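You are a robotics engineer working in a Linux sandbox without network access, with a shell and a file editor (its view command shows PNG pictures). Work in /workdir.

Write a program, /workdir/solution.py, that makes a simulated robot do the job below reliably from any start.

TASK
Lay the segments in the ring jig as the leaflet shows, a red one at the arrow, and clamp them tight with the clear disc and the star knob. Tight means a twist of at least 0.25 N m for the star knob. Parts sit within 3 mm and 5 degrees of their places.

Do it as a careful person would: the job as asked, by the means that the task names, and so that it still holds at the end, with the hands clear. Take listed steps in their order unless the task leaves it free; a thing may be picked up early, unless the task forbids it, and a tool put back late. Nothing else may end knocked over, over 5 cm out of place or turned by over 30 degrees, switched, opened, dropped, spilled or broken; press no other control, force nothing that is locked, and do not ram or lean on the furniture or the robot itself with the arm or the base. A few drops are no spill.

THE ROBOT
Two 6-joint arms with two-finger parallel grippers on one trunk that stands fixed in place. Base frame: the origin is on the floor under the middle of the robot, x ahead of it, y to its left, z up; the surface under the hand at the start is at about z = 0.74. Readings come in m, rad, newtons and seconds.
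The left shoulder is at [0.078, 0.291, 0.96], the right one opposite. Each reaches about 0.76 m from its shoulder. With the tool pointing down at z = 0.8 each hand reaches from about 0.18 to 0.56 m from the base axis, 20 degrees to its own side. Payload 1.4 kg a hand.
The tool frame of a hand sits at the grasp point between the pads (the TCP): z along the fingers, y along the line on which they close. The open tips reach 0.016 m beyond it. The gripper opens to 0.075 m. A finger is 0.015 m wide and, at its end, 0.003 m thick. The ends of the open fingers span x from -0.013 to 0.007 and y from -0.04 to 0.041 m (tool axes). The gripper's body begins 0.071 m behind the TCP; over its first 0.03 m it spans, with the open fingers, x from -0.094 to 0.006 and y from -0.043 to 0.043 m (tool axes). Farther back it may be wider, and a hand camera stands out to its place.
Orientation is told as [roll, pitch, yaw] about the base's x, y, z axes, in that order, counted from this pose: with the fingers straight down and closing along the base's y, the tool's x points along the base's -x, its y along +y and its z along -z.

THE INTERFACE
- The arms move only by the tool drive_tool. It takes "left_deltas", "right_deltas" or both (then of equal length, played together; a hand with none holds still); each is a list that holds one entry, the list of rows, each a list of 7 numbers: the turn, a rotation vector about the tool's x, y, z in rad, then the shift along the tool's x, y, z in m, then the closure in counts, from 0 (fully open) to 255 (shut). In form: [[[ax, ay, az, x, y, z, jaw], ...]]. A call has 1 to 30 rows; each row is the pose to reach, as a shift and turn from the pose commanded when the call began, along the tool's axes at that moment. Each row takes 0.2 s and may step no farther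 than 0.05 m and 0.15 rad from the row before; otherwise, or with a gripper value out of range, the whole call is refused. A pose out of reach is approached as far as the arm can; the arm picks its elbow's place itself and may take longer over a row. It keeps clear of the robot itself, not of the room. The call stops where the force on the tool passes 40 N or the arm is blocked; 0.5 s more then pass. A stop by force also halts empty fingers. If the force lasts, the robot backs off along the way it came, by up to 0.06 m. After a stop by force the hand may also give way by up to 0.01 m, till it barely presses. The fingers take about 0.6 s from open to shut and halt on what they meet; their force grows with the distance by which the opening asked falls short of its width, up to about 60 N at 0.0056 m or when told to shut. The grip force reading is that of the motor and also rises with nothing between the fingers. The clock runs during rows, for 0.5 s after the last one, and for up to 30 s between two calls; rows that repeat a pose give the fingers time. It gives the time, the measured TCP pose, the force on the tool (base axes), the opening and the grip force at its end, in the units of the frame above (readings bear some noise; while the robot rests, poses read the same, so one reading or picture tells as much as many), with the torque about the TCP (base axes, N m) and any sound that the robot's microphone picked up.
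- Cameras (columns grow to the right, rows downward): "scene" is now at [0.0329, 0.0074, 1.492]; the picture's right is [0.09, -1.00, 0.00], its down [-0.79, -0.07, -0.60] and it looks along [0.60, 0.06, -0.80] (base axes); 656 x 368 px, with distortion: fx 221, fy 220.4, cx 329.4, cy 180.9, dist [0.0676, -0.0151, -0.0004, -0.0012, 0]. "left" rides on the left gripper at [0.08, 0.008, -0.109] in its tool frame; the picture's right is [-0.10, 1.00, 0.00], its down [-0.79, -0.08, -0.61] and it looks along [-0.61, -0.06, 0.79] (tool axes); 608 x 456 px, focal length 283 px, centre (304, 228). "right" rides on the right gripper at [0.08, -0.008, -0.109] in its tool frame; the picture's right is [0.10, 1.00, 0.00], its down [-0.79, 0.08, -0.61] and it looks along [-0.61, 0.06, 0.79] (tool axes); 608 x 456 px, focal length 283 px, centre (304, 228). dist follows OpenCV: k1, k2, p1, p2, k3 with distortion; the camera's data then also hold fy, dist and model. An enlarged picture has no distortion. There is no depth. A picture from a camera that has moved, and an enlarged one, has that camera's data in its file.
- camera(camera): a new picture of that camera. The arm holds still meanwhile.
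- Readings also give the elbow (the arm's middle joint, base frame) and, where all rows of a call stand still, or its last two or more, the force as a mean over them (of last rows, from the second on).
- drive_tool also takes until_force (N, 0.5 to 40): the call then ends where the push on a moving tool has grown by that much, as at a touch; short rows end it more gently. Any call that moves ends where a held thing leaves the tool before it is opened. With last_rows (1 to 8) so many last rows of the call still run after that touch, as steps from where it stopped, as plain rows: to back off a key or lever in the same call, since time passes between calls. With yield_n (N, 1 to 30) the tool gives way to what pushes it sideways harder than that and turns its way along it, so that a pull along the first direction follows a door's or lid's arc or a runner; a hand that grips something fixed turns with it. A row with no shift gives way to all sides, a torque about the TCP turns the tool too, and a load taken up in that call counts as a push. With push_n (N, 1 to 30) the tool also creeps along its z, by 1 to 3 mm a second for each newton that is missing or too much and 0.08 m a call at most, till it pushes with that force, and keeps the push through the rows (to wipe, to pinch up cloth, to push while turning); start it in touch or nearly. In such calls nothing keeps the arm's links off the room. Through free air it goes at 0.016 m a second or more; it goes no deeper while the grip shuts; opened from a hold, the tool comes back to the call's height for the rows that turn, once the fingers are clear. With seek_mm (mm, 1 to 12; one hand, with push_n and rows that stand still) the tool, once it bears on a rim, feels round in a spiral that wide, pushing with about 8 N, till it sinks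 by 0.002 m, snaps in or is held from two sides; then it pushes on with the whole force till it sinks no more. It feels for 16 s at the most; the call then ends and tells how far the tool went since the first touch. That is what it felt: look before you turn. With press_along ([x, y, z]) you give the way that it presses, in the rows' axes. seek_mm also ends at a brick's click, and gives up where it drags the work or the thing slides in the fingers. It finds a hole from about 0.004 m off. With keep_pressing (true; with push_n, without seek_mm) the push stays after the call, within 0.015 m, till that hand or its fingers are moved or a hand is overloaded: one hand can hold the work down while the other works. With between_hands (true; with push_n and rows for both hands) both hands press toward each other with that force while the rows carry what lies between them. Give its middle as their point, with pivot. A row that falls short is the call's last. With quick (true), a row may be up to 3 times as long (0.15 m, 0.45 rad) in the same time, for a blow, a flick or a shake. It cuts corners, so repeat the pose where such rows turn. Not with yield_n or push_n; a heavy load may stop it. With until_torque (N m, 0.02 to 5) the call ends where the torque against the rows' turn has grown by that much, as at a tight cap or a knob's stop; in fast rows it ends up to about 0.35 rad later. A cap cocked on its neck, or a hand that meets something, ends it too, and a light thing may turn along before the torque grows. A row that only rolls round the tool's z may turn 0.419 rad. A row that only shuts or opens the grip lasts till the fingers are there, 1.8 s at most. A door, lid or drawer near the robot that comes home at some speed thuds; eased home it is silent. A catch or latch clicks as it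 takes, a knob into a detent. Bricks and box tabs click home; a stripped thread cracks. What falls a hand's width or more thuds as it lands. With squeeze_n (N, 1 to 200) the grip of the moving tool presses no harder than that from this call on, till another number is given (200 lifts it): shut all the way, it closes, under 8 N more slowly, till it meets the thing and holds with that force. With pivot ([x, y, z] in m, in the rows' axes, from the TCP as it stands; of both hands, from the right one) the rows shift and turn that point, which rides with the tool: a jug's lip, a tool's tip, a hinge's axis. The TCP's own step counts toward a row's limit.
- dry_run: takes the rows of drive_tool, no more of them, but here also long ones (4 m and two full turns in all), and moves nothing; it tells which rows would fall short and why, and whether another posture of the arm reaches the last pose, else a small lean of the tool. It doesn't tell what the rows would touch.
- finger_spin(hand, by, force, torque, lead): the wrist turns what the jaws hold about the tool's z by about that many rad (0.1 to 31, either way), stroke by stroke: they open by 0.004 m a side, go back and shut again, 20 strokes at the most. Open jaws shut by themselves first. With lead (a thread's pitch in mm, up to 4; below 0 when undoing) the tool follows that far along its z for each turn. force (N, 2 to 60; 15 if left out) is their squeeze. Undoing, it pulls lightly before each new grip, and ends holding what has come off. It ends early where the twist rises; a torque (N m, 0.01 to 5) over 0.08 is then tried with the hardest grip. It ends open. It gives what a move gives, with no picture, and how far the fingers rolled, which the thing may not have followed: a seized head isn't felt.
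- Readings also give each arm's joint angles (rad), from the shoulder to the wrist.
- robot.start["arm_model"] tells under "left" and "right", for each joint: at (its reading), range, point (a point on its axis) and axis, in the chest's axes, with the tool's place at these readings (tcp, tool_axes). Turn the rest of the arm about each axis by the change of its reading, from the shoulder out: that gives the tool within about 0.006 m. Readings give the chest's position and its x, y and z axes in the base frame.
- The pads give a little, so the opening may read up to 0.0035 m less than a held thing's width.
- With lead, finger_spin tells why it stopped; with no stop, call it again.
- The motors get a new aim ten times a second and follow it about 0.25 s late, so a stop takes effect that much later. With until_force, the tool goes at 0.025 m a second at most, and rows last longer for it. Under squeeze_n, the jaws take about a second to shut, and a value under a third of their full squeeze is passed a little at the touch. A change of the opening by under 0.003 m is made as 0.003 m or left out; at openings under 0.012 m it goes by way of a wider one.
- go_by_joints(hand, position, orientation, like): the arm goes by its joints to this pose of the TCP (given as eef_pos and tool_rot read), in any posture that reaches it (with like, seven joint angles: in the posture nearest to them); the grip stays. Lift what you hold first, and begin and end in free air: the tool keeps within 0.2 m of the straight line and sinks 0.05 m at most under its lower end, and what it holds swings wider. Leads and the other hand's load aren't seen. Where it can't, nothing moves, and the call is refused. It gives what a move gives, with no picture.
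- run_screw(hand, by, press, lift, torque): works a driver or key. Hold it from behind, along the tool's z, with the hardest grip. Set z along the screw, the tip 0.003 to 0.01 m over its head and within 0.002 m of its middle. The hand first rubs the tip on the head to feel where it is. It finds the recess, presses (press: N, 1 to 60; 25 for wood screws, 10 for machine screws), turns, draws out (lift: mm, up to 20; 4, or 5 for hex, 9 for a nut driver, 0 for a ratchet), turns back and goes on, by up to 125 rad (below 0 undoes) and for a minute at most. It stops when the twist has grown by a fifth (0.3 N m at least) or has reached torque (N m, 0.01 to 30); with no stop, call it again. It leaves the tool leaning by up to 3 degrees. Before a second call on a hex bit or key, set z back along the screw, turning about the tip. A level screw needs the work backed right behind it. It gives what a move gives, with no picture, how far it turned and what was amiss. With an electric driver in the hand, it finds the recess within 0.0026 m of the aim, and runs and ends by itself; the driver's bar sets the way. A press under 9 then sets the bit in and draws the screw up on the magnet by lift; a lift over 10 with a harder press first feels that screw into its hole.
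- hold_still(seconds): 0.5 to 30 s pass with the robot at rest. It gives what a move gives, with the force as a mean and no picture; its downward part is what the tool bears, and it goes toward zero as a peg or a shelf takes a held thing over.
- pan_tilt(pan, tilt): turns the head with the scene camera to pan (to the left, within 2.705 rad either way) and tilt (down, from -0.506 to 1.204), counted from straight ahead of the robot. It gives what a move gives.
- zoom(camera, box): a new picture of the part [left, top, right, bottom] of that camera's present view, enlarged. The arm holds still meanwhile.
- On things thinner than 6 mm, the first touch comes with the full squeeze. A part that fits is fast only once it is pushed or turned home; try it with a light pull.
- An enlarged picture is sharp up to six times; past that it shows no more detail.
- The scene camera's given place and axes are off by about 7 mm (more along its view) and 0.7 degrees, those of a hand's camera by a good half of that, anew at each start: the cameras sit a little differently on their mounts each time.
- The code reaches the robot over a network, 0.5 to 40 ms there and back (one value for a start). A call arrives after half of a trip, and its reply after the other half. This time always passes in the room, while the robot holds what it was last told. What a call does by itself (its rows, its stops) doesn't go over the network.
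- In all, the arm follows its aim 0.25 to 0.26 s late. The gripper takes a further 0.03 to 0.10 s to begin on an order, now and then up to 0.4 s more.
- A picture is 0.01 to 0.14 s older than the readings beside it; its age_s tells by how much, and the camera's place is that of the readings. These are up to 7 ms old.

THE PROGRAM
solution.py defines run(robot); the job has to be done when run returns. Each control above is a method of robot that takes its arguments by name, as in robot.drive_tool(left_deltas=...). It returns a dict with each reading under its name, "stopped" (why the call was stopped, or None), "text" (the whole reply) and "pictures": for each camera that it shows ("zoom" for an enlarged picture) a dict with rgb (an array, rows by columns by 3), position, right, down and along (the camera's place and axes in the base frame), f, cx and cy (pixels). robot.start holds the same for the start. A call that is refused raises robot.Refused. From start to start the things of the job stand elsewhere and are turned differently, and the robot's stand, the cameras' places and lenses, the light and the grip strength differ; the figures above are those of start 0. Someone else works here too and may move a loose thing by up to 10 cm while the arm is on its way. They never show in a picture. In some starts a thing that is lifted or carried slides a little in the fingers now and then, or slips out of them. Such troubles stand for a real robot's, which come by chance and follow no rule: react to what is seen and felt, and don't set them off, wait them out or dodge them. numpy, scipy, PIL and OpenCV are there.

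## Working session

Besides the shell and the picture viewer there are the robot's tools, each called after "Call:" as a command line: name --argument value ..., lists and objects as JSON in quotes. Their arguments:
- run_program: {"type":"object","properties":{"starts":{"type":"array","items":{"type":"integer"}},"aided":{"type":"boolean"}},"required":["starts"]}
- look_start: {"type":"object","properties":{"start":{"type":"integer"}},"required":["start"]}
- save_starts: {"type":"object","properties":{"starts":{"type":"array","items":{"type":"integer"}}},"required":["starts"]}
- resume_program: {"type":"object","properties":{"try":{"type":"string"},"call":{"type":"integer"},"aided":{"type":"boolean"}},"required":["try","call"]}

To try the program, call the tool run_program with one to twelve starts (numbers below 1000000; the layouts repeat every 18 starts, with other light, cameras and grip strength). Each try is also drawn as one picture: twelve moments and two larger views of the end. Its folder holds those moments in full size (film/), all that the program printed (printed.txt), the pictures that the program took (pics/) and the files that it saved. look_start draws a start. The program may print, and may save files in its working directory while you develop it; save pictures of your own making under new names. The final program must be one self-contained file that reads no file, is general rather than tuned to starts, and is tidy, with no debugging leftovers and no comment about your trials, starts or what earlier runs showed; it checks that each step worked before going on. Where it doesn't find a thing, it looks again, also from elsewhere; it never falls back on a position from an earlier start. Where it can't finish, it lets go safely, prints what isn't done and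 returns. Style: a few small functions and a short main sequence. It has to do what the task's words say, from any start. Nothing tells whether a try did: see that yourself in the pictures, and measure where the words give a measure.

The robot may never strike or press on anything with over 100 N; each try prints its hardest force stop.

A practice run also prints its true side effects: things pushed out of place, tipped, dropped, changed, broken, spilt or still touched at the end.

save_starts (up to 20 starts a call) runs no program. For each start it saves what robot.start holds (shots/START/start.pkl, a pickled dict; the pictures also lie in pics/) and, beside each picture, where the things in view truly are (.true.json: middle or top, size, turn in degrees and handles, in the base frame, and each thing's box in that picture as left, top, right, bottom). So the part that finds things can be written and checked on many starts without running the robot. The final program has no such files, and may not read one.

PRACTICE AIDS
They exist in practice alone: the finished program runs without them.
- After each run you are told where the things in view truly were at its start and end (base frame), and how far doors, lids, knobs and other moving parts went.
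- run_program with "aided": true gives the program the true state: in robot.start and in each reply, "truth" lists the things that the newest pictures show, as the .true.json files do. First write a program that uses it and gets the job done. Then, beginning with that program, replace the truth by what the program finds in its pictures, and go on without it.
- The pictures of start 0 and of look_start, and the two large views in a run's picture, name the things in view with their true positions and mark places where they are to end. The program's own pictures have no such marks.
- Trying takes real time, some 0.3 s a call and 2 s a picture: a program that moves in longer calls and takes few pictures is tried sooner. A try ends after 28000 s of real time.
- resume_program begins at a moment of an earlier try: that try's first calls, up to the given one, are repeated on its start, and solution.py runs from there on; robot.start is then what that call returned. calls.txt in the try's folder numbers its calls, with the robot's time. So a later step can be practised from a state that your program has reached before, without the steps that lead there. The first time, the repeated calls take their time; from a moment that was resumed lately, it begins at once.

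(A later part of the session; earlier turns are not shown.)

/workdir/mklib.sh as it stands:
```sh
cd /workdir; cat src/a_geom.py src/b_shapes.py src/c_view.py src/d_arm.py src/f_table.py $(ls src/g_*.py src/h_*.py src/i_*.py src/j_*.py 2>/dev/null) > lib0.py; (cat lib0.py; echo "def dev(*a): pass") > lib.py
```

```bash
cd /workdir; ls; wc -l src/*.py dev_tail.txt; cat mk.sh; cat lg.sh
```

```text
cal9.pkl
cal_006_start7.pkl
dev_tail.txt
devlog.txt
exp_base.txt
exp_collect.txt
exp_play.txt
exp_scene.txt
exp_settle.txt
exp_touch.txt
jig_g.pkl
jigfit.py
kin0.py
lg.sh
lib.py
lib0.py
mk.sh
mklib.sh
mont.py
offline.py
pics
runs
shots
solution.py
src
start0
summ.py
t1.py
t10.py
t11.py
t12.py
t13.py
t14.py
t15.py
t16.py
t17.py
t18.py
t19.py
t2.py
t20.py
t21.py
t22.py
t23.py
t24.py
t25.py
t26.py
t27.py
t28.py
t3.py
t4.py
t5.py
t6.py
t7.py
t8.py
t9.py
v
  111 src/a_geom.py
   80 src/b_shapes.py
  127 src/c_view.py
  170 src/d_arm.py
  240 src/f_table.py
   51 src/g_cal.py
  137 src/h_plan.py
  137 src/i_act.py
   43 src/j_main.py
   43 dev_tail.txt
 1139 total
cd /workdir; sh mklib.sh; cat lib0.py dev_tail.txt > solution.py
for s in "$@"; do echo "$s" >> solution.py; done
python3 -c "import ast;ast.parse(open('solution.py').read())"
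# condensed log
grep -v " hold \| jig \| cal \| laid \| take " runs/$1/dev.txt | sed 's/^\[\([0-9]*\) [0-9]*s\]/\1/; s/  */ /g; s/ d[0-9]*_[a-z]*.jpg//' | cut -c1-${2:-90} | awk '/survey/{printf "\n"} {printf "%s| ", $0}'; echo
```

```bash
cd /workdir; cat src/a_geom.py src/b_shapes.py src/c_view.py
```

```text
"""Lays the wood segments in the ring jig and clamps them with the clear disc and the star knob."""
import collections
import copy
import itertools

import cv2
import numpy as np
from scipy.optimize import least_squares
from scipy.spatial import ConvexHull
from scipy.spatial.transform import Rotation

# ---------------------------------------------------------------- poses

X, Y, Z = np.eye(3)
DOWN = np.diag([-1.0, 1.0, -1.0])  # tool axes with the fingers straight down
rad, norm, inv = np.radians, np.linalg.norm, np.linalg.inv


def turn(vector):
    vector = np.array(vector, float)
    return Rotation.from_rotvec(vector.reshape(-1, 3)).as_matrix().reshape(vector.shape + (3,))


def about(axis, angle):
    return turn(np.multiply.outer(angle, axis))


def rotvec(rot):
    return Rotation.from_matrix(rot.reshape(-1, 3, 3)).as_rotvec().reshape(rot.shape[:-1])


def frame(rot=np.eye(3), pos=(0, 0, 0)):
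    rot, pos = np.asarray(rot), np.asarray(pos, float)
    pose = np.zeros(np.broadcast_shapes(rot.shape[:-2], pos.shape[:-1]) + (4, 4))
    pose[..., :3, :3], pose[..., :3, 3], pose[..., 3, 3] = rot, pos, 1
    return pose


def nudge(six):
    return frame(turn(six[..., :3]), six[..., 3:])


def shifted(pose, by):
    return frame(pos=by) @ pose


def apply(pose, points):
    return points @ np.swapaxes(pose[..., :3, :3], -1, -2) + pose[..., None, :3, 3]


def wrap(angle):
    return (angle + np.pi) % (2 * np.pi) - np.pi


def yaw_of(pose):
    return np.arctan2(pose[..., 1, 0], pose[..., 0, 0])


def unit(v):
    return v / np.maximum(norm(v, axis=-1, keepdims=True), 1e-12)


def swing_onto(start, end):
    """The smallest turn that takes one direction onto another."""
    axis = np.cross(start, end)
    return turn(unit(axis) * np.arctan2(norm(axis, axis=-1), (start * end).sum(-1))[..., None])


def combinations(*choices):
    return np.array(list(itertools.product(*choices)), float).T


class Linkage:
    """Closed-form kinematics in six angles: swing, shoulder, elbow, wrist pitch, wrist side, roll."""

    def __init__(self, model, chest):
        used = [0, 1, 3, 4, 5, 6]
        point, axis = np.array(model['point'])[used] + chest, unit(np.array(model['axis'])[used])
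        tool = frame(Rotation.from_matrix(np.transpose(model['tool_axes'])).as_matrix(), np.add(model['tcp'], chest))
        wrist = point[5] + axis[5] * ((point[4] - point[5]) @ axis[5])
        self.foot = np.r_[point[0, :2], point[1, 2]]
        self.jut = norm(point[1] - self.foot)
        self.links = norm(np.diff([*point[1:4], wrist], axis=0), axis=1)
        self.wrist = apply(inv(tool), wrist[None])[0]
        sense = np.sign([axis[0, 2], 1, 1, 1, axis[4] @ np.cross(axis[3], tool[:3, 2]), axis[5] @ tool[:3, 2]])
        spans = np.array(model['range'])[used] - np.array(model['at'])[used, None]
        self.low, self.high = np.sort(self.angles(tool)[:, None] + sense[:, None] * spans, axis=1).T

    def angles(self, pose):
        """The elbow-up solution; the elbow's angle is 0 where the pose is out of reach."""
        rot = pose[..., :3, :3]
        wrist = rot @ self.wrist + pose[..., :3, 3] - self.foot
        swing = np.arctan2(wrist[..., 1], wrist[..., 0])
        rot = about(Z, -swing) @ rot
        pitch = np.arctan2(rot[..., 0, 2], rot[..., 2, 2]) % (2 * np.pi)
        side = -np.arcsin(np.clip(rot[..., 1, 2], -1, 1))
        roll = np.arctan2(rot[..., 1, 0], rot[..., 1, 1])
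        upper, fore, neck = self.links
        out = np.hypot(wrist[..., 0], wrist[..., 1]) - self.jut - neck * np.sin(pitch)
        up = wrist[..., 2] - neck * np.cos(pitch)
        elbow = np.arccos(np.clip((out ** 2 + up ** 2 - upper ** 2 - fore ** 2) / (2 * upper * fore), -1, 1))
        shoulder = np.arctan2(out, up) - np.arctan2(fore * np.sin(elbow), upper + fore * np.cos(elbow))
        return np.stack([swing, shoulder, elbow, pitch - shoulder - elbow, side, roll], -1)

    def pose(self, angles):
        pitches = np.cumsum(angles[..., 1:4], -1)
        swing = about(Z, angles[..., 0])
        wrist = np.multiply.outer(self.jut + np.sin(pitches) @ self.links, X) \
            + np.multiply.outer(np.cos(pitches) @ self.links, Z)
        rot = swing @ about(Y, pitches[..., 2]) @ about(X, angles[..., 4]) @ about(Z, angles[..., 5])
        return frame(rot, self.foot + (swing @ wrist[..., None])[..., 0] - rot @ self.wrist)


# ---------------------------------------------------------------- the things' shapes

TABLE = 0.74
BOARD = 0.018  # thickness of the two boards
BASE, FLOOR, RIM, STUD_TOP = 0.01, 0.0164, 0.024, 0.071  # heights on the jig
PATTERN = ['red', 'pale', 'dark', 'pale'] * 3  # the pockets, from the arrow on
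LAYING_ORDER = ['red', 'dark', 'pale']


class Shape:
    """Sample points on a body's edges, with the stretch of edge each stands for and the normals of its two faces."""

    def __init__(self, edges, corners=None, faces=None, bright=False):
        self.points, self.along, self.face_a, self.face_b = (np.concatenate(part) for part in zip(*edges))
        self.corners, self.faces, self.bright = corners, faces, bright


def edge(start, end, face_a, face_b, count, inset=0.1):
    steps = np.linspace(inset, 1 - inset, count) if count > 1 else np.array([0.5])
    return [start + np.outer(steps, end - start)] + [np.tile(v, (count, 1)) for v in ((end - start) / count, face_a, face_b)]


def ring(radius, height, count, phase=0.0):
    angles = phase + np.arange(count) * 2 * np.pi / count
    return np.c_[radius * np.cos(angles), radius * np.sin(angles), np.full(count, height)]


def loop(corners, face, count, inset=0.1):
    """The edges round a level face; the face lies to the left of the way from corner to corner."""
    return [edge(a, b, face, unit(np.cross(b - a, Z)), count, inset) for a, b in zip(corners, np.roll(corners, -1, 0))]


def segment_shape():
    """A wedge with its width along x, its wide side toward +y, and its thickness along z."""
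    top = np.array([[0.01875, 0.015, 0.01], [-0.01875, 0.015, 0.01], [-0.0107, -0.015, 0.01], [0.0107, -0.015, 0.01]])
    bottom = top * [1, 1, -1]
    sides = unit(np.cross(np.roll(top, -1, 0) - top, Z))
    uprights = [edge(bottom[i], top[i], sides[i], sides[i - 1], 5, 0.15) for i in range(4)]
    return Shape(loop(top, Z, 7) + loop(bottom, -Z, 7) + uprights, np.r_[top, bottom], np.r_[[Z, -Z], sides])


def jig_shape():
    """The bright tops of the walls and of the plate; the arrow lies on +x."""
    edges = loop(ring(0.0921, FLOOR, 48), Z, 1)
    for apothem, way in ((0.042, -1), (0.046, 1), (0.080, -1), (0.084, 1)):
        edges += loop(ring(apothem / np.cos(rad(15)), RIM, 12, rad(15))[::way], Z, 4, 0.15)
    for spoke in ring(1.0, 0, 12, rad(15)):
        for way in (1, -1):
            side = np.cross(spoke, Z) * way
            start, end = (r * spoke + 0.0005 * side + RIM * Z for r in (0.048, 0.082)[::way])
            edges.append(edge(start, end, Z, side, 3, 0.2))
    return Shape(edges, bright=True)


SEGMENT, JIG = segment_shape(), jig_shape()
SEGMENT_TOP = Shape(loop(SEGMENT.corners[:4], Z, 9))
POCKETS = frame(about(Z, rad(30) * np.arange(12) - np.pi / 2), ring(0.063, FLOOR + 0.01, 12))

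# Slices through a finger, tip first: z, the span in x and the thickness.
FINGER = np.array([[0.016, -0.005, 0.007, 0.003], [-0.010, -0.031, 0.007, 0.008], [-0.030, -0.053, 0.007, 0.018],
                   [-0.049, -0.094, 0.007, 0.027], [-0.070, -0.094, 0.007, 0.027]])


def finger_corners(opening, side):
    return np.array([[[x, side * (opening / 2 + y), z] for x in (x0, x1) for y in (0, thick)]
                     for z, x0, x1, thick in FINGER])


def gripper_points(opening):
    """Points all over the fingers, the gripper's body, the wrist and the camera."""
    z = np.r_[np.arange(0.016, -0.015, -0.002), np.arange(-0.016, -0.071, -0.009)]
    x0, x1, thick = (np.interp(-z, -FINGER[:, 0], FINGER[:, i]) for i in (1, 2, 3))
    fingers = [np.c_[x0 + share * (x1 - x0), side * (opening / 2 + out * thick), z]
               for share, side, out in combinations(np.linspace(0, 1, 4), (-1, 1), (0, 1)).T]
    body = combinations(np.linspace(-0.094, 0.007, 7), np.linspace(-0.055, 0.055, 7), [-0.071]).T
    wrist = combinations((-0.094, -0.044, 0.007), (-0.055, 0, 0.055), (-0.11, -0.16, -0.21, -0.26)).T
    camera = combinations((0.06, 0.085, 0.112), (-0.032, 0, 0.032), (-0.092, -0.14)).T
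    return np.concatenate(fingers + [body, wrist, camera])


# ---------------------------------------------------------------- pictures and edge fitting

CHANNELS = np.array([[1 / 3, 1 / 3, 1 / 3], [1, -1, 0], [0, 1, -1]])
FREE = np.array([1, 1, 1, 0.1, 0.1, 0.1])  # how far a fit may stray: three turns, three shifts
LEVEL = np.array([1, 1, 1, 0.1, 0.1, 0.0001])
RESTING = np.array([0.0005, 0.0005, 1, 0.1, 0.1, 0.0001])


def camera_pose(picture):
    axes = np.c_[picture['right'], picture['down'], picture['along']]
    return frame(Rotation.from_matrix(axes).as_matrix(), picture['position'])


def sample(image, pixels):
    grid = pixels.reshape(-1, 2).astype(np.float32)
    padded = np.resize(grid, (len(grid) // 512 + 1, 512, 2))
    values = cv2.remap(image, padded, None, cv2.INTER_LINEAR, borderMode=cv2.BORDER_REPLICATE)
    return values.reshape((-1,) + image.shape[2:])[:len(grid)].reshape(pixels.shape[:-1] + image.shape[2:])


class View:
    """A picture with the pose of its camera. light holds brightness, redness and yellowness, tone their logarithms."""

    def __init__(self, picture, pose):
        self.rgb, self.f, self.pose = picture['rgb'], picture['f'], pose
        self.middle = np.array([picture['cx'], picture['cy']]) - 0.5
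        smooth = cv2.GaussianBlur(self.rgb.astype(np.float32), (0, 0), 0.8) + 12
        self.light, self.tone = cv2.transform(smooth, CHANNELS), cv2.transform(np.log(smooth), CHANNELS)
        self.hidden = np.ones(self.rgb.shape[:2], np.uint8)
        self.hidden[3:-3, 3:-3] = 0

    def seen_from(self, pose):
        """The same picture, with its camera's pose given in another frame."""
        view = copy.copy(self)
        view.pose = pose
        return view

    def pixels(self, points):
        local = (points - self.pose[:3, 3]) @ self.pose[:3, :3]
        return local[..., :2] / np.maximum(local[..., 2:], 1e-3) * self.f + self.middle

    def ground(self, pixels, height):
        """Where the rays through these pixels meet the level plane at that height."""
        flat = (np.asarray(pixels, float) - self.middle) / self.f
        rays = flat @ self.pose[:3, :2].T + self.pose[:3, 2]
        return self.pose[:3, 3] + rays * (height - self.pose[2, 3]) / rays[..., 2:]

    def box(self, point, span):
        """The part of the picture that is span metres wide round a point, kept inside the picture."""
        size = np.array(self.rgb.shape[1::-1])
        half = size / 2 * min(self.f * span / ((point - self.pose[:3, 3]) @ self.pose[:3, 2]) / size[0], 1)
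        middle = np.clip(self.pixels(point), half, size - half)
        return np.r_[middle - half, middle + half].round().astype(int).tolist()

    def outline(self, points, grow=0):
        """The mask of the convex hull of these points."""
        mask = np.zeros_like(self.hidden)
        hull = cv2.convexHull(np.clip(self.pixels(points.reshape(-1, 3)) * 8, -1e5, 1e5).astype(np.int32))
        cv2.fillConvexPoly(mask, hull, 1, shift=3)
        return cv2.dilate(mask, np.ones((2 * grow + 1,) * 2, np.uint8))

    def hide(self, points):
        self.hidden |= self.outline(points, 2)


def find_edges(view, shape, poses, reach):
    """For each pose and sample point: the way across the edge, the offset to the nearest strong edge in the
    picture, that edge's strength, and how many pixels of the point's own edge are in sight."""
    points = apply(poses, shape.points)
    spin = np.swapaxes(poses[:, :3, :3], 1, 2)
    pixels = view.pixels(points)
    stretch = view.pixels(points + shape.along @ spin) - pixels
    across = unit(np.stack([-stretch[..., 1], stretch[..., 0]], -1))
    steps = np.linspace(-reach, reach, 2 * max(4, int(reach)) + 1)
    lines = pixels[:, :, None] + steps[:, None] * across[:, :, None]
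    inside, outside = (sample(view.light, lines + way * across[:, :, None]) for way in (-0.7, 0.7))
    change = (inside - outside) / inside[..., :1].mean(2, keepdims=True)
    contrast = np.maximum(change[..., 0], 0) if shape.bright else np.sqrt(change ** 2 @ np.float32([1, 3, 3]))
    peaks = (contrast[..., 1:-1] >= contrast[..., :-2]) & (contrast[..., 1:-1] > contrast[..., 2:])
    merit = peaks * np.sqrt(contrast[..., 1:-1]) * np.exp(-(steps[1:-1] / reach) ** 2)
    best = merit.argmax(-1)
    before, peak, after = (np.take_along_axis(contrast, best[..., None] + i, -1)[..., 0] for i in range(3))
    between = np.clip(0.5 * (before - after) / np.minimum(before - 2 * peak + after, -1e-6), -0.5, 0.5)
    to_camera = unit(view.pose[:3, 3] - points)
    facing = np.maximum((shape.face_a @ spin * to_camera).sum(-1), (shape.face_b @ spin * to_camera).sum(-1))
    seen = np.clip(facing / 0.15, 0, 1) * (sample(view.hidden, pixels) == 0) * norm(stretch, axis=-1)
    strength = (merit.max(-1) > 0) * peak / (peak + 0.05)
    return points, across, steps[best + 1] + between * (steps[1] - steps[0]), strength, seen


def fit(view, shape, guesses, reaches, leeway=FREE):
    """Pulls each guess onto the picture's edges. Gives the poses and the share of their edges that were found."""
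    guesses = guesses.reshape(-1, 4, 4)
    poses = guesses.copy()
    for reach in reaches:
        points, across, offset, strength, seen = find_edges(view, shape, poses, reach)
        local = (points - view.pose[:3, 3]) @ view.pose[:3, :3]
        depth = np.maximum(local[..., 2:], 1e-3)
        slope = np.concatenate([across, -(across * local[..., :2]).sum(-1, keepdims=True) / depth], -1)
        slope = slope * view.f / depth @ view.pose[:3, :3].T
        rows = np.concatenate([np.cross(points - poses[:, None, :3, 3], slope), slope], -1)
        strayed = np.c_[rotvec(poses[:, :3, :3] @ np.swapaxes(guesses[:, :3, :3], 1, 2)), (poses - guesses)[:, :3, 3]]
        step, scatter, trust = np.zeros((len(poses), 6)), reach / 4, strength ** 2 * np.minimum(seen / 5, 1)
        for _ in range(3):
            miss = offset - (rows @ step[..., None])[..., 0]
            weighted = np.swapaxes(rows, 1, 2) * (trust / (scatter ** 2 + miss ** 2))[:, None]
            step = np.linalg.solve(weighted @ rows + np.diag(leeway ** -2.0),
                                   weighted @ offset[..., None] - (strayed / leeway ** 2)[..., None])[..., 0]
        poses = frame(turn(step[:, :3]) @ poses[:, :3, :3], poses[:, :3, 3] + step[:, 3:])
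    _, _, offset, strength, seen = find_edges(view, shape, poses, 2.5)
    least = norm(shape.along, axis=1).sum() / 8 * view.f / norm(poses[:, :3, 3] - view.pose[:3, 3], axis=1)
    return poses, (seen * strength * np.exp(-(offset / 1.2) ** 2)).sum(1) / np.maximum(seen.sum(1), least)


def best_fit(view, shape, guesses, reach, leeway=FREE):
    """A rough fit from every guess, then a fine one from the most promising."""
    poses, scores = fit(view, shape, guesses, [reach, reach, reach * 0.7, reach * 0.5], leeway)
    poses, scores = fit(view, shape, poses[np.argsort(-scores)[:5 + len(poses) // 20]], [4, 3, 2.5, 2], leeway)
    return poses[scores.argmax()], scores.max()


def around(pose, xs, ys, yaws=(0,)):
    """That pose shifted and turned on the table by all these amounts."""
    x, y, yaw = combinations(xs, ys, yaws)
    return frame(about(Z, yaw) @ pose[:3, :3], pose[:3, 3] + np.c_[x, y, 0 * x])
```

```bash
cd /workdir; cat src/d_arm.py src/g_cal.py
```

```text
# ---------------------------------------------------------------- the arms

OPEN = 0.075
FRICTION = np.array([0.004, 0.016, 0.013, 0.011, 0.008, 0.009])  # how far each joint trails its aim, rad
SWING_PLAY = 0.003  # the first joint's link trails its motor by this much
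REST = {'left': np.array([0, -0.45, 1.55, 1.5, 0, 0]), 'right': np.array([-1.0, -0.45, 1.55, 1.5, 0, 0])}
LOG = []  # DEV


class Trouble(Exception):
    """A step that didn't work out; the job looks again and goes on."""


class Arm:
    """One arm. Its poses are true ones: the readings, corrected by what its camera has seen of the jig."""

    def __init__(self, robot, side):
        self.robot, self.side, self.swing, self.held = robot, side, 0.0, None
        self.link = Linkage(robot.start['arm_model'][side], robot.start['chest position'])
        self.low, self.high = np.maximum(self.link.low + 0.02, [-9, -9, 0.2, -9, -9, -9]), self.link.high - 0.02
        self.note(robot.start)
        self.aim, self.aim_known, self.opening, self.lag = self.motors, False, OPEN, np.array([-FRICTION, FRICTION])
        self.picture = robot.start['pictures'][side]
        self.base, self.offsets = np.eye(4), np.zeros(6)
        self.other_hand = self.link.pose(REST['left' if side == 'right' else 'right'])[:2, 3] - 2 * self.link.foot[1] * Y[:2]
        self.mount = self.told_mount = inv(self.link.pose(self.motors)) @ camera_pose(self.picture)

    def note(self, reply):
        rot = Rotation.from_euler('xyz', reply[self.side + '_tool_rot']).as_matrix() @ DOWN
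        self.motors = self.link.angles(frame(rot, reply[self.side + '_eef_pos']))
        self.swing = np.clip(self.swing, self.motors[0] - SWING_PLAY, self.motors[0] + SWING_PLAY)
        self.angles, self.width = np.r_[self.swing, self.motors[1:]], reply[self.side + '_grip_width']
        self.reply = reply

    @property
    def pose(self):
        return self.pose_at(self.angles)

    def pose_at(self, angles):
        return self.base @ self.link.pose(angles + self.offsets)

    def angles_for(self, pose):
        return self.link.angles(inv(self.base) @ pose) - self.offsets

    def leeway(self, pose):
        """How far the joints stay from their ends and the elbow from straight, in rad; below 0 is out of reach."""
        angles = self.angles_for(pose)
        ends = np.minimum(angles - self.link.low, self.link.high - angles).min(-1) - 0.06
        apart = norm((pose[..., :2, :3] @ self.link.wrist + pose[..., :2, 3]) - self.other_hand, axis=-1)
        return np.min([ends, angles[..., 2] + min(self.offsets[2], 0) - 0.3, 1.15 - abs(angles[..., 0]), 4 * (apart - 0.21)], 0)

    def drive(self, path, **options):
        """Plays a list of joint aims as rows."""
        for first in range(0, len(path), 30):
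            part = np.array(path[first:first + 30])
            steps = inv(self.link.pose(self.aim)) @ self.link.pose(part)
            jaw = np.full(len(part), round(255 * (1 - np.clip(self.opening / OPEN, 0, 1))))
            rows = np.c_[rotvec(steps[:, :3, :3]), steps[:, :3, 3], jaw].tolist()
            self.note(self.robot.drive_tool(**{self.side + '_deltas': [rows]}, **options))
            hitch = self.reply['stopped'] or next((key for key in self.reply if 'out of reach' in key), None)
            self.aim, self.aim_known = (self.motors, False) if hitch or options else (part[-1], self.aim_known)
            if hitch:
                raise Trouble(f'the {self.side} arm stopped short: {hitch}')

    def rows_to(self, start, end, pace):
        poses = self.link.pose(np.linspace(start, end, 21))
        shift = norm(np.diff(poses[:, :3, 3], axis=0), axis=1).max()
        spin = norm(rotvec(np.swapaxes(poses[:-1, :3, :3], 1, 2) @ poses[1:, :3, :3]), axis=1).max()
        return list(np.linspace(start, end, int(20 * max(shift / pace, spin / 0.14)) + 2)[1:])

    def go(self, waypoints, pace=0.04, free=True):
        """Goes through these joint angles at pace metres a row, aiming ahead by what friction will take off.
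        How much that is, each joint learns from where it comes to rest in free air."""
        path, passed, ahead, run = [self.aim], self.angles, self.aim - self.angles, np.zeros(6)
        for angles in waypoints:
            step = angles - passed
            moving = np.minimum(abs(step) / 0.003, 1)
            ahead = ahead + moving * (np.where(step > 0, self.lag[1], self.lag[0]) - ahead)
            path += self.rows_to(path[-1], np.clip(angles + ahead, self.low, self.high), pace)
            passed, run = angles, np.where((moving == 1) & (step * run < 0), step, run + step)
        self.drive(path[1:])
        if abs(run[0]) > 2 * SWING_PLAY:
            self.angles[0] = self.swing = self.motors[0] - np.copysign(SWING_PLAY, run[0])
        learning = 0.4 * (free and self.aim_known) * np.array([run < -0.008, run > 0.008])
        self.lag += learning * np.clip(self.aim - self.angles - self.lag, -0.01, 0.01)

    def line(self, pose, pace=0.015, free=True):
        """Goes straight to that pose."""
        start, shares = self.pose, np.linspace(0, 1, 5)[1:, None]
        path = frame(turn(shares * rotvec(pose[:3, :3] @ start[:3, :3].T)) @ start[:3, :3], start[:3, 3] + shares * (pose - start)[:3, 3])
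        self.go(self.angles_for(path if norm((pose - start)[:3, 3]) > 0.03 else path[-1:]), pace, free)
        LOG.append(('line', self.side, start, pose, self.pose, self.angles_for(pose), self.angles, self.aim))  # DEV

    def settle(self, pose, tolerance, back=0.015, tries=4):
        """Comes down on that pose with all joints sliding, over again till it rests near enough to it."""
        goal, above = self.angles_for(np.array([pose, backed(pose, back)]))
        run_up = above - np.where(abs(goal - above) < 0.015, np.copysign(0.012, goal - above), 0)
        for _ in range(tries):
            start = self.pose  # DEV
            self.go([run_up, above, goal], 0.006)
            LOG.append(('settle', self.side, start, pose, self.pose, goal, self.angles, self.aim))  # DEV
            if norm((self.pose - pose)[:3, 3] * [1, 1, 0.5]) < tolerance:
                return

    def lifted(self, angles, level):
        """These joint angles with the arm raised at the shoulder till the tool is at that level."""
        raised = np.clip(angles + np.outer(np.arange(0, 1, 0.01), [0, -1, 0, 1, 0, 0]), self.low, self.high)
        return raised[abs(self.pose_at(raised)[:, 2, 3] - level).argmin()]

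    def travel(self, pose, heights):
        """Goes up, across clear of everything, and down to that pose."""
        goal = self.angles_for(pose)
        for level in (0.87, 0.9, 0.94, 0.98):
            ends = [self.lifted(self.angles, level), self.lifted(goal, level)]
            across = self.pose_at(np.linspace(*ends, 40))
            if apply(across, gripper_points(OPEN))[..., 2].min() > TABLE + STUD_TOP + 0.035 and heights.clearance(across, OPEN).min() > 0:
                break
        else:
            ends.insert(1, np.r_[(ends[0][0] + goal[0]) / 2, REST[self.side][1:]])
        self.go(ends)
        self.go([goal], 0.025)

    def feel(self, push, reach):
        """Presses straight down and feels round, reach millimetres wide, till what is held sinks in."""
        self.drive([self.aim] * 2, push_n=push, seek_mm=reach, press_along=(-self.pose[2, :3]).tolist())

    def grip(self, opening):
        self.opening = opening
        self.drive([self.aim])

    def park(self):
        """Goes to the rest pose, which also tells again where the arm's aim is."""
        self.go([REST[self.side]])
        pose = self.link.pose(REST[self.side])
        angles = Rotation.from_matrix(pose[:3, :3] @ DOWN).as_euler('xyz')
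        self.note(self.robot.go_by_joints(hand=self.side, position=pose[:3, 3].tolist(), orientation=angles.tolist()))
        self.aim, self.aim_known = REST[self.side], True

    def look(self, point=None, span=None):
        """A view of the hand's camera, whole or span metres wide round a point."""
        self.note(self.robot.hold_still(seconds=0.5))
        camera = self.pose @ self.mount
        if point is None:
            return View(self.robot.camera(camera=self.side)['pictures'][self.side], camera)
        return View(self.robot.zoom(camera=self.side, box=View(self.picture, camera).box(point, span))['pictures']['zoom'], camera)

    def masked(self, view):
        """Marks the gripper as hidden in a view of its camera."""
        for side, level in itertools.product((-1, 1), range(len(FINGER) - 1)):
            view.hide(apply(self.pose, finger_corners(self.width, side)[level:level + 2].reshape(-1, 3)))
        view.hide(apply(self.pose, combinations((-0.094, 0.007), (-0.06, 0.06), (-0.055, -0.12)).T))
        return view

    def calibrate(self, sightings, tips=None):
        """Fits the arm's base, joint offsets and camera mount to camera poses seen and to the open fingertips."""
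        angles, cameras = map(np.array, zip(*sightings))
        scale = np.r_[[0.01] * 3, [0.006] * 3, [0.05] * 6, [0.006] * 3, [0.004] * 3]

        def misses(x):
            self.base, self.offsets, self.mount = nudge(x[:6]), x[6:12], self.told_mount @ nudge(x[12:])
            tools = inv(cameras @ inv(self.mount)) @ self.pose_at(angles)
            parts = [x / scale, rotvec(tools[:, :3, :3]) / 0.004, tools[:, :3, 3] / 0.0007]
            if tips is not None:
                local = apply(inv(self.mount), np.array([[0.007, -0.0387, 0.0135], [0.007, 0.0387, 0.0135]]))
                parts.append((local[:, :2] / local[:, 2:] - tips) / 0.001)
            return np.concatenate([part.ravel() for part in parts])

        return misses(least_squares(misses, np.zeros(18), x_scale=scale, loss='soft_l1', f_scale=2).x)[18:]


# ---------------------------------------------------------------- learning where the hands truly are

def fingertips(views):
    """The two fingertips as rays of the camera: the top ends of what is dark in all pictures."""
    bright = np.max([view.rgb.max(2) for view in views], 0).astype(np.float32)
    bright = cv2.resize(bright, None, fx=4, fy=4, interpolation=cv2.INTER_CUBIC)
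    body = cv2.resize(views[0].hidden, None, fx=4, fy=4, interpolation=cv2.INTER_NEAREST)[20:-20, 20:-20] > 0
    level = 0.7 * np.median(bright[20:-20, 20:-20][body]) + 0.3 * np.median(bright[20:-20, 20:-20][~body])
    columns, rows = blobs(bright < level, 0)[0].T
    tips = []
    for half in (columns < bright.shape[1] / 2, columns >= bright.shape[1] / 2):
        top = rows[half].min()
        tips.append([columns[half][rows[half] < top + 4].mean() + 0.5, top])
    return (np.array(tips) / 4 - 0.5 - views[0].middle) / views[0].f


def jig_viewpoints(arm, table, count):
    """Tool poses, as unlike as can be, from which the hand's camera sees the jig above the fingers."""
    yaw, lean, roll, distance = combinations(rad(np.arange(0, 360, 30)), rad([0, 15, 30, 45]), rad(np.arange(0, 360, 20)), (0.22, 0.27, 0.32))
    rot = about(Z, yaw) @ about(Y, lean) @ about(Z, roll) @ DOWN
    sight = arm.mount[:3, 3] + np.outer(distance, [-0.45, 0, 0.89])
    poses = frame(rot, table.jig[:3, 3] + RIM * Z - (rot @ sight[..., None])[..., 0])
    steep = unit((poses @ arm.mount - table.jig)[:, :3, 3])[:, 2] > 0.7
    poses = poses[steep & (poses[:, 2, 3] > TABLE + 0.12) & (arm.leeway(poses) > 0.08)]
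    poses = poses[table.fixed.clearance(poses, OPEN) > 0.04]
    angles = arm.angles_for(poses) * [3, 2, 1, 1, 3, 1]
    chosen = [norm(angles - angles.mean(0), axis=1).argmax()]
    while len(chosen) < count:
        chosen.append(norm(angles[:, None] - angles[chosen], axis=2).min(1).argmax())
    return poses[sorted(chosen, key=lambda i: angles[i, 5])]


def calibrate(arm, table):
    """Looks at the jig from several postures, to learn where the hand and its camera truly are."""
    views, sightings = [], []
    for angles in arm.angles_for(jig_viewpoints(arm, table, 8)):
        arm.travel(arm.pose_at(angles), table.fixed)
        views.append(arm.masked(arm.look()))
        span = np.arange(-4, 5) * 0.008 if len(sightings) < 3 else np.arange(-2, 3) * 0.006
        seen, score = best_fit(views[-1], JIG, around(table.jig, span, span), 7, np.array([0.1] * 3 + [0.03] * 3))
        dev('cal', arm, f'{score:.2f} {(seen - table.jig)[:3, 3].round(4)}', views[-1], (JIG, seen))  # DEV
        if score > 0.35:
            sightings.append((arm.angles, table.jig @ inv(seen) @ views[-1].pose))
            arm.calibrate(sightings)
    arm.park()
    if len(sightings) < 6:
        raise Trouble(f'the {arm.side} hand did not see the jig')
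    misses = arm.calibrate(sightings, fingertips(views))
    dev('calibrated', arm, str([len(sightings), np.sqrt((misses[:-4] ** 2).mean()).round(2), misses[-4:].round(1), arm.offsets.round(3), arm.base[:3, 3].round(4), arm.mount[:3, 3].round(4)]))  # DEV
```

```bash
cd /workdir; cat src/f_table.py
```

```text
# ---------------------------------------------------------------- what lies on the table

TONES = {'red': (-0.7, 0.76, 0.2), 'dark': (-0.85, 0.23, 0.15), 'pale': (0, 0.06, 0.19), 'empty': (-0.1, 0, 0)}  # beside the plate's


class Heights:
    """A map of how high things stand, in cells of a millimetre."""
    CORNER, CELLS = np.array([0.0, -1.0]), (1000, 1700)

    def __init__(self, grid=None):
        self.grid = np.full(self.CELLS, TABLE, np.float32) if grid is None else grid.copy()

    def cells(self, points):
        cells = np.clip(((points[..., :2] - self.CORNER) * 1000).round().astype(int), 0, np.array(self.CELLS) - 1)
        return cells[..., 0], cells[..., 1]

    def under(self, points):
        return self.grid[self.cells(points)]

    def gap(self, poses, points, margins=0):
        """For each pose, how far the lowest of these points stays above the map."""
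        placed = apply(poses, points)
        return (placed[..., 2] - self.under(placed) - margins).min(-1)

    def clearance(self, tools, opening):
        """How far the gripper stays above the map, less a margin that grows away from the fingertips."""
        points = gripper_points(opening)
        return self.gap(tools, points, 0.07 * (0.016 - points[:, 2]))

    def add(self, corners, grow=0):
        """Raises the map to the upper side of the convex body with these corners."""
        rows, columns = self.cells(corners)
        window = tuple(slice(max(index.min() - grow, 0), index.max() + grow + 1) for index in (rows, columns))
        xy = np.dstack(np.mgrid[window]) / 1000 + self.CORNER
        planes = ConvexHull(corners).equations
        level = -(xy @ planes[:, :2].T + planes[:, 3]) / np.where(abs(planes[:, 2]) < 1e-6, 1e-6, planes[:, 2])
        top, bottom = level[..., planes[:, 2] > -1e-6].min(-1), level[..., planes[:, 2] <= -1e-6].max(-1)
        body = cv2.dilate(np.where(top >= bottom, top, 0).astype(np.float32), disc(grow))
        known = self.grid[window]
        np.maximum(known, body[:known.shape[0], :known.shape[1]], out=known)


def disc(radius):
    return cv2.getStructuringElement(cv2.MORPH_ELLIPSE, (2 * radius + 1,) * 2)


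def prism(outline, top):
    return np.array([[x, y, z] for x, y in outline[:, :2] for z in (TABLE - 0.001, top)])


def blobs(mask, least):
    """The pixels of each patch that is large enough, the largest first."""
    _, labels, stats, _ = cv2.connectedComponentsWithStats(cv2.morphologyEx(mask.astype(np.uint8), cv2.MORPH_OPEN, disc(1)))
    order = 1 + np.argsort(-stats[1:, cv2.CC_STAT_AREA])
    return [np.argwhere(labels == i)[:, ::-1] for i in order if stats[i, cv2.CC_STAT_AREA] >= least]


def wood(tone):
    """Which kind of wood each tone is, told as its difference from the table's."""
    bright, red, yellow = np.moveaxis(tone, -1, 0)
    return {'red': red > 0.42, 'dark': (red > 0.08) & (red <= 0.42) & (red > yellow + 0.03) & (bright < -0.25),
            'pale': (yellow > 0.05) & (red < yellow) & (red > -0.1) & (bright > -0.7)}


def face_down(pose):
    """The segment's pose set exactly on a face, or None where it leans."""
    normals = SEGMENT.faces @ pose[:3, :3].T
    lowest = normals[normals[:, 2].argmin()]
    return frame(swing_onto(lowest, -Z) @ pose[:3, :3], pose[:3, 3]) if lowest[2] < -np.cos(rad(7)) else None


def segment_turns():
    """A segment's ways to lie on a face, and all its other orientations in coarse steps."""
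    lying = swing_onto(SEGMENT.faces[1:5], -Z)
    steps = np.arange(20) + 0.5
    slant = np.sqrt(1 - (steps / 20) ** 2)
    leaning = swing_onto(np.c_[slant * np.cos(2.4 * steps), slant * np.sin(2.4 * steps), -steps / 20], -Z)
    return [(about(Z, rad(np.arange(0, 360, step)))[:, None] @ ways).reshape(-1, 3, 3) for ways, step in ((lying, 15), (leaning, 20))]


LYING, LEANING = segment_turns()


def identify(view, middle, reach):
    """The pose of the segment whose middle is about there, and how well it fits."""
    middles = np.r_[[middle], middle + ring(0.005, 0, 4)][:, None]
    pose, score = best_fit(view, SEGMENT, frame(LYING, middles), reach, RESTING)
    if score < 0.7:
        other, other_score = best_fit(view, SEGMENT, frame(LEANING, middles), reach, LEVEL)
        if other_score > score + 0.05:
            return other, other_score
    return pose, score


def seat(view, pose, heights):
    """Slides a segment along the line of sight till it rests on the map."""
    ray = (pose[:3, 3] - view.pose[:3, 3]) / (view.pose[2, 3] - pose[2, 3])
    poses = shifted(pose, np.outer(np.arange(-0.05, 0.04, 0.0005), ray))
    feet = SEGMENT.points
    if face_down(pose) is not None:
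        feet = (pose[2, :3] * (SEGMENT.corners @ pose[2, :3]).min())[None]
    return poses[(heights.gap(poses, feet) < 0.0003).argmax()]


class Segment:
    def __init__(self, colour, pose):
        self.colour, self.pose = colour, pose

    @property
    def corners(self):
        return apply(self.pose, SEGMENT.corners)


class Table:
    """The work as the scene camera shows it. The jig, as first seen, fixes the frame for everything."""

    def __init__(self, robot):
        self.robot, self.fix, self.loose, self.filled = robot, np.eye(4), [], []
        robot.pan_tilt(pan=-0.15, tilt=1.0)
        self.picture = robot.camera(camera='scene')['pictures']['scene']
        seen, _ = self.find_jig(self.look(np.array([0.46, -0.1, TABLE]), 1.4), FREE)
        self.jig = frame(about(Z, yaw_of(seen)), [*seen[:2, 3], TABLE])
        self.fix, self.left_end = self.jig @ inv(seen), self.jig[1, 3] + 0.63

    def look(self, point, span):
        whole = View(self.picture, self.fix @ camera_pose(self.picture))
        picture = self.robot.zoom(camera='scene', box=whole.box(point, span))['pictures']['zoom']
        return View(picture, self.fix @ camera_pose(picture))

    @property
    def pockets(self):
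        return self.jig @ POCKETS

    def heights(self, without=None):
        heights = Heights(self.fixed.grid)
        for segment in self.loose:
            if segment is not without:
                heights.add(segment.corners, 2)
        return heights

    def hide_laid(self, view, jig):
        for corners in apply(jig @ POCKETS[self.filled], SEGMENT.corners * [1.15, 1.15, 1]):
            view.hide(corners)

    def find_jig(self, wide, leeway):
        """Finds the green base round a plate, then fits the jig close up and turns it to its arrow."""
        places = np.r_[combinations(np.arange(0.3, 0.66, 0.004), np.arange(-0.6, 0.4, 0.004), [TABLE + 0.01])].T
        green = (wide.tone[..., 1] < np.median(wide.tone[..., 1]) - 0.2).astype(np.float32)
        votes = sum(weight * sample(green, wide.pixels(places[:, None] + ring(radius, 0, 24))).mean(1)
                    for radius, weight in ((0.104, 1), (0.116, 1), (0.08, -2), (0.05, -2)))
        guess = frame(pos=places[votes.argmax()] - 0.01 * Z)
        view = self.look(guess[:3, 3] + RIM * Z, 0.38)
        span = np.arange(-2, 3) * 0.005
        jig, score = best_fit(view, JIG, around(guess, span, span, rad([0, 10, 20])), 7, leeway)
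        if score < 0.25:
            raise Trouble('the jig is not to be seen')
        turns = jig @ frame(about(Z, rad(30) * np.arange(12)))
        arrow = np.array([[x, y, RIM] for x in (0.092, 0.096) for y in (-0.002, 0.002)])
        return turns[sample(view.tone[..., 1], view.pixels(apply(turns, arrow))).mean(1).argmax()], view

    def table_tone(self, view):
        places = combinations(np.arange(0.22, 0.34, 0.005), np.arange(-0.3, 0.3, 0.005), [TABLE]).T
        return np.median(sample(view.tone, view.pixels(places + self.jig[1, 3] * Y)), 0)

    def survey(self):
        wide = self.look(np.array([0.46, self.jig[1, 3], TABLE]), 1.25)
        jig, close = self.find_jig(wide, RESTING)
        self.jig = frame(about(Z, yaw_of(jig)), [*jig[:2, 3], TABLE])
        wide.tone -= self.table_tone(wide)
        self.find_laid(close)
        self.map_fixtures(wide)
        self.find_loose(wide)

    def find_laid(self, view):
        """Which pockets hold a segment of their colour that sits well down in them."""
        poses, scores = fit(view, SEGMENT_TOP, self.pockets, [5, 4, 3, 2], np.array([0.005, 0.005, 0.1, 0.003, 0.003, 0.0003]))
        plate = np.median(sample(view.tone, view.pixels(apply(self.jig, ring(0.088, FLOOR, 36)))), 0)
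        tones = np.median(sample(view.tone, view.pixels(apply(self.pockets, SEGMENT_TOP.points * [0.6, 0.6, 1]))), 1) - plate
        kinds = [min(TONES, key=lambda kind: norm((tone - TONES[kind]) * [0.15, 1, 1])) for tone in tones]
        offsets = norm((poses - self.pockets)[:, :3, 3], axis=1)
        dev('laid', None, f'{"".join(k[0] for k in kinds)} {scores.round(2)} {(offsets * 1e3).round(1)}', view, (SEGMENT_TOP, poses))  # DEV
        self.filled = [i for i in range(12) if kinds[i] == PATTERN[i] and scores[i] > 0.55 and offsets[i] < 0.002]

    def map_fixtures(self, view):
        """Maps the leaflet, the boards, the robot's stand, the wall and the jig with what is laid in it."""
        self.fixed = heights = Heights()
        places = view.ground(np.dstack(np.mgrid[:view.rgb.shape[0], :view.rgb.shape[1]][::-1]), TABLE)
        clear = view.outline(apply(self.jig, ring(0.105, FLOOR, 24)), 2) == 0
        bright, red, yellow = np.moveaxis(view.tone, -1, 0)
        self.open_table = (places[..., 0] > 0.22) & (places[..., 0] < 0.72) & (abs(places[..., 1] - self.jig[1, 3]) < 0.56)
        for paper in blobs(clear & (bright > -0.2) & (yellow < -0.05) & (abs(places[..., 0] - 0.74) < 0.12), 2000)[:1]:
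            hull = view.ground(cv2.convexHull(paper.astype(np.int32))[:, 0], TABLE)
            sides = np.roll(hull, -1, 0) - hull
            foot = np.argmax(abs(sides[:, 1]) * (hull[:, 0] + sides[:, 0] / 2 < hull[:, 0].min() + 0.06))
            along = unit(sides[foot]) * np.sign(sides[foot, 1])
            back, ends = np.cross(along, Z), (hull - hull[foot]) @ along
            near = (hull - hull[foot]) @ back < 0.1
            section = [0 * Z, 0.22 * back, 0.22 * back + 0.3 * Z]
            heights.add(np.array([hull[foot] + end * along + corner for end in (ends[near].min(), ends[near].max()) for corner in section]), 2)
            self.open_table &= ((places - hull[foot]) @ back < 0.045) | (view.outline(hull) == 0)
        for board in blobs(self.open_table & clear & (yellow < -0.07) & (red < -0.055) & (red > -0.25) & (abs(bright + 0.2) < 0.4), 2000):
            box = cv2.minAreaRect(view.ground(board, TABLE + BOARD)[:, :2].astype(np.float32))
            heights.add(prism(cv2.boxPoints(box), TABLE + BOARD), 2)
        heights.add(prism(combinations((0, 0.2), (-1, 1)).T, 0.9))
        heights.add(prism(combinations((0, 1), (self.left_end, 1)).T, 2.0))
        heights.add(prism(apply(self.jig, ring(0.1415, 0, 4, rad(45))), TABLE + BASE), 1)
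        for radius, top in ((0.093, FLOOR), (0.087, RIM), (0.008, STUD_TOP)):
            heights.add(prism(apply(self.jig, ring(radius, 0, 24)), TABLE + top))
        for corners in apply(self.pockets[self.filled], SEGMENT.corners):
            heights.add(corners)

    def find_loose(self, wide):
        """Keeps the segments that have stayed where they were, and looks closely at all other wood."""
        rest = self.open_table & (wide.outline(apply(self.jig, ring(0.012, RIM, 8) + 0.094 * X), 2) == 0)
        for corners in apply(self.pockets[self.filled], SEGMENT.corners):
            rest &= wide.outline(corners, 2) == 0
        kinds, known, self.loose, close = wood(wide.tone), self.loose, [], None
        for segment in known:
            pose, score = fit(wide, SEGMENT, segment.pose, [3, 2, 2], RESTING)
            if score[0] > 0.5 and abs(pose[0] - segment.pose)[:3, 3].max() < 0.003 and abs(pose[0] - segment.pose).max() < 0.1:
                self.loose.append(segment)
                rest &= wide.outline(segment.corners, 1) == 0
        for colour in LAYING_ORDER:
            while (depth := cv2.distanceTransform((kinds[colour] & rest).astype(np.uint8), cv2.DIST_L2, 5)).max() > 3.5:
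                pixel = np.array(np.unravel_index(depth.argmax(), depth.shape)[::-1])
                patch = np.argwhere(depth > 1)[:, ::-1]
                for _ in range(3):
                    pixel = patch[norm(patch - pixel, axis=1) < 13].mean(0)
                middle = wide.ground(pixel, TABLE + 0.02)
                if close is None or sample(close.hidden, close.pixels(middle + ring(0.04, 0, 8))).any():
                    close = self.look(middle, 0.42)
                pose, score = identify(close, middle, 7)
                rest &= wide.outline(middle + ring(0.016, 0, 8)) == 0
                getattr(self, 'dev', []).append((colour, score, pose, close))  # DEV
                if score > 0.45 and kinds[colour][wide.outline(apply(pose, SEGMENT.corners * 0.8)) > 0].mean() > 0.55:
                    pose, _ = fit(close, SEGMENT, seat(close, pose, self.fixed), [3, 2], RESTING)
                    self.loose.append(Segment(colour, pose[0]))
                    rest &= wide.outline(self.loose[-1].corners, 1) == 0
```

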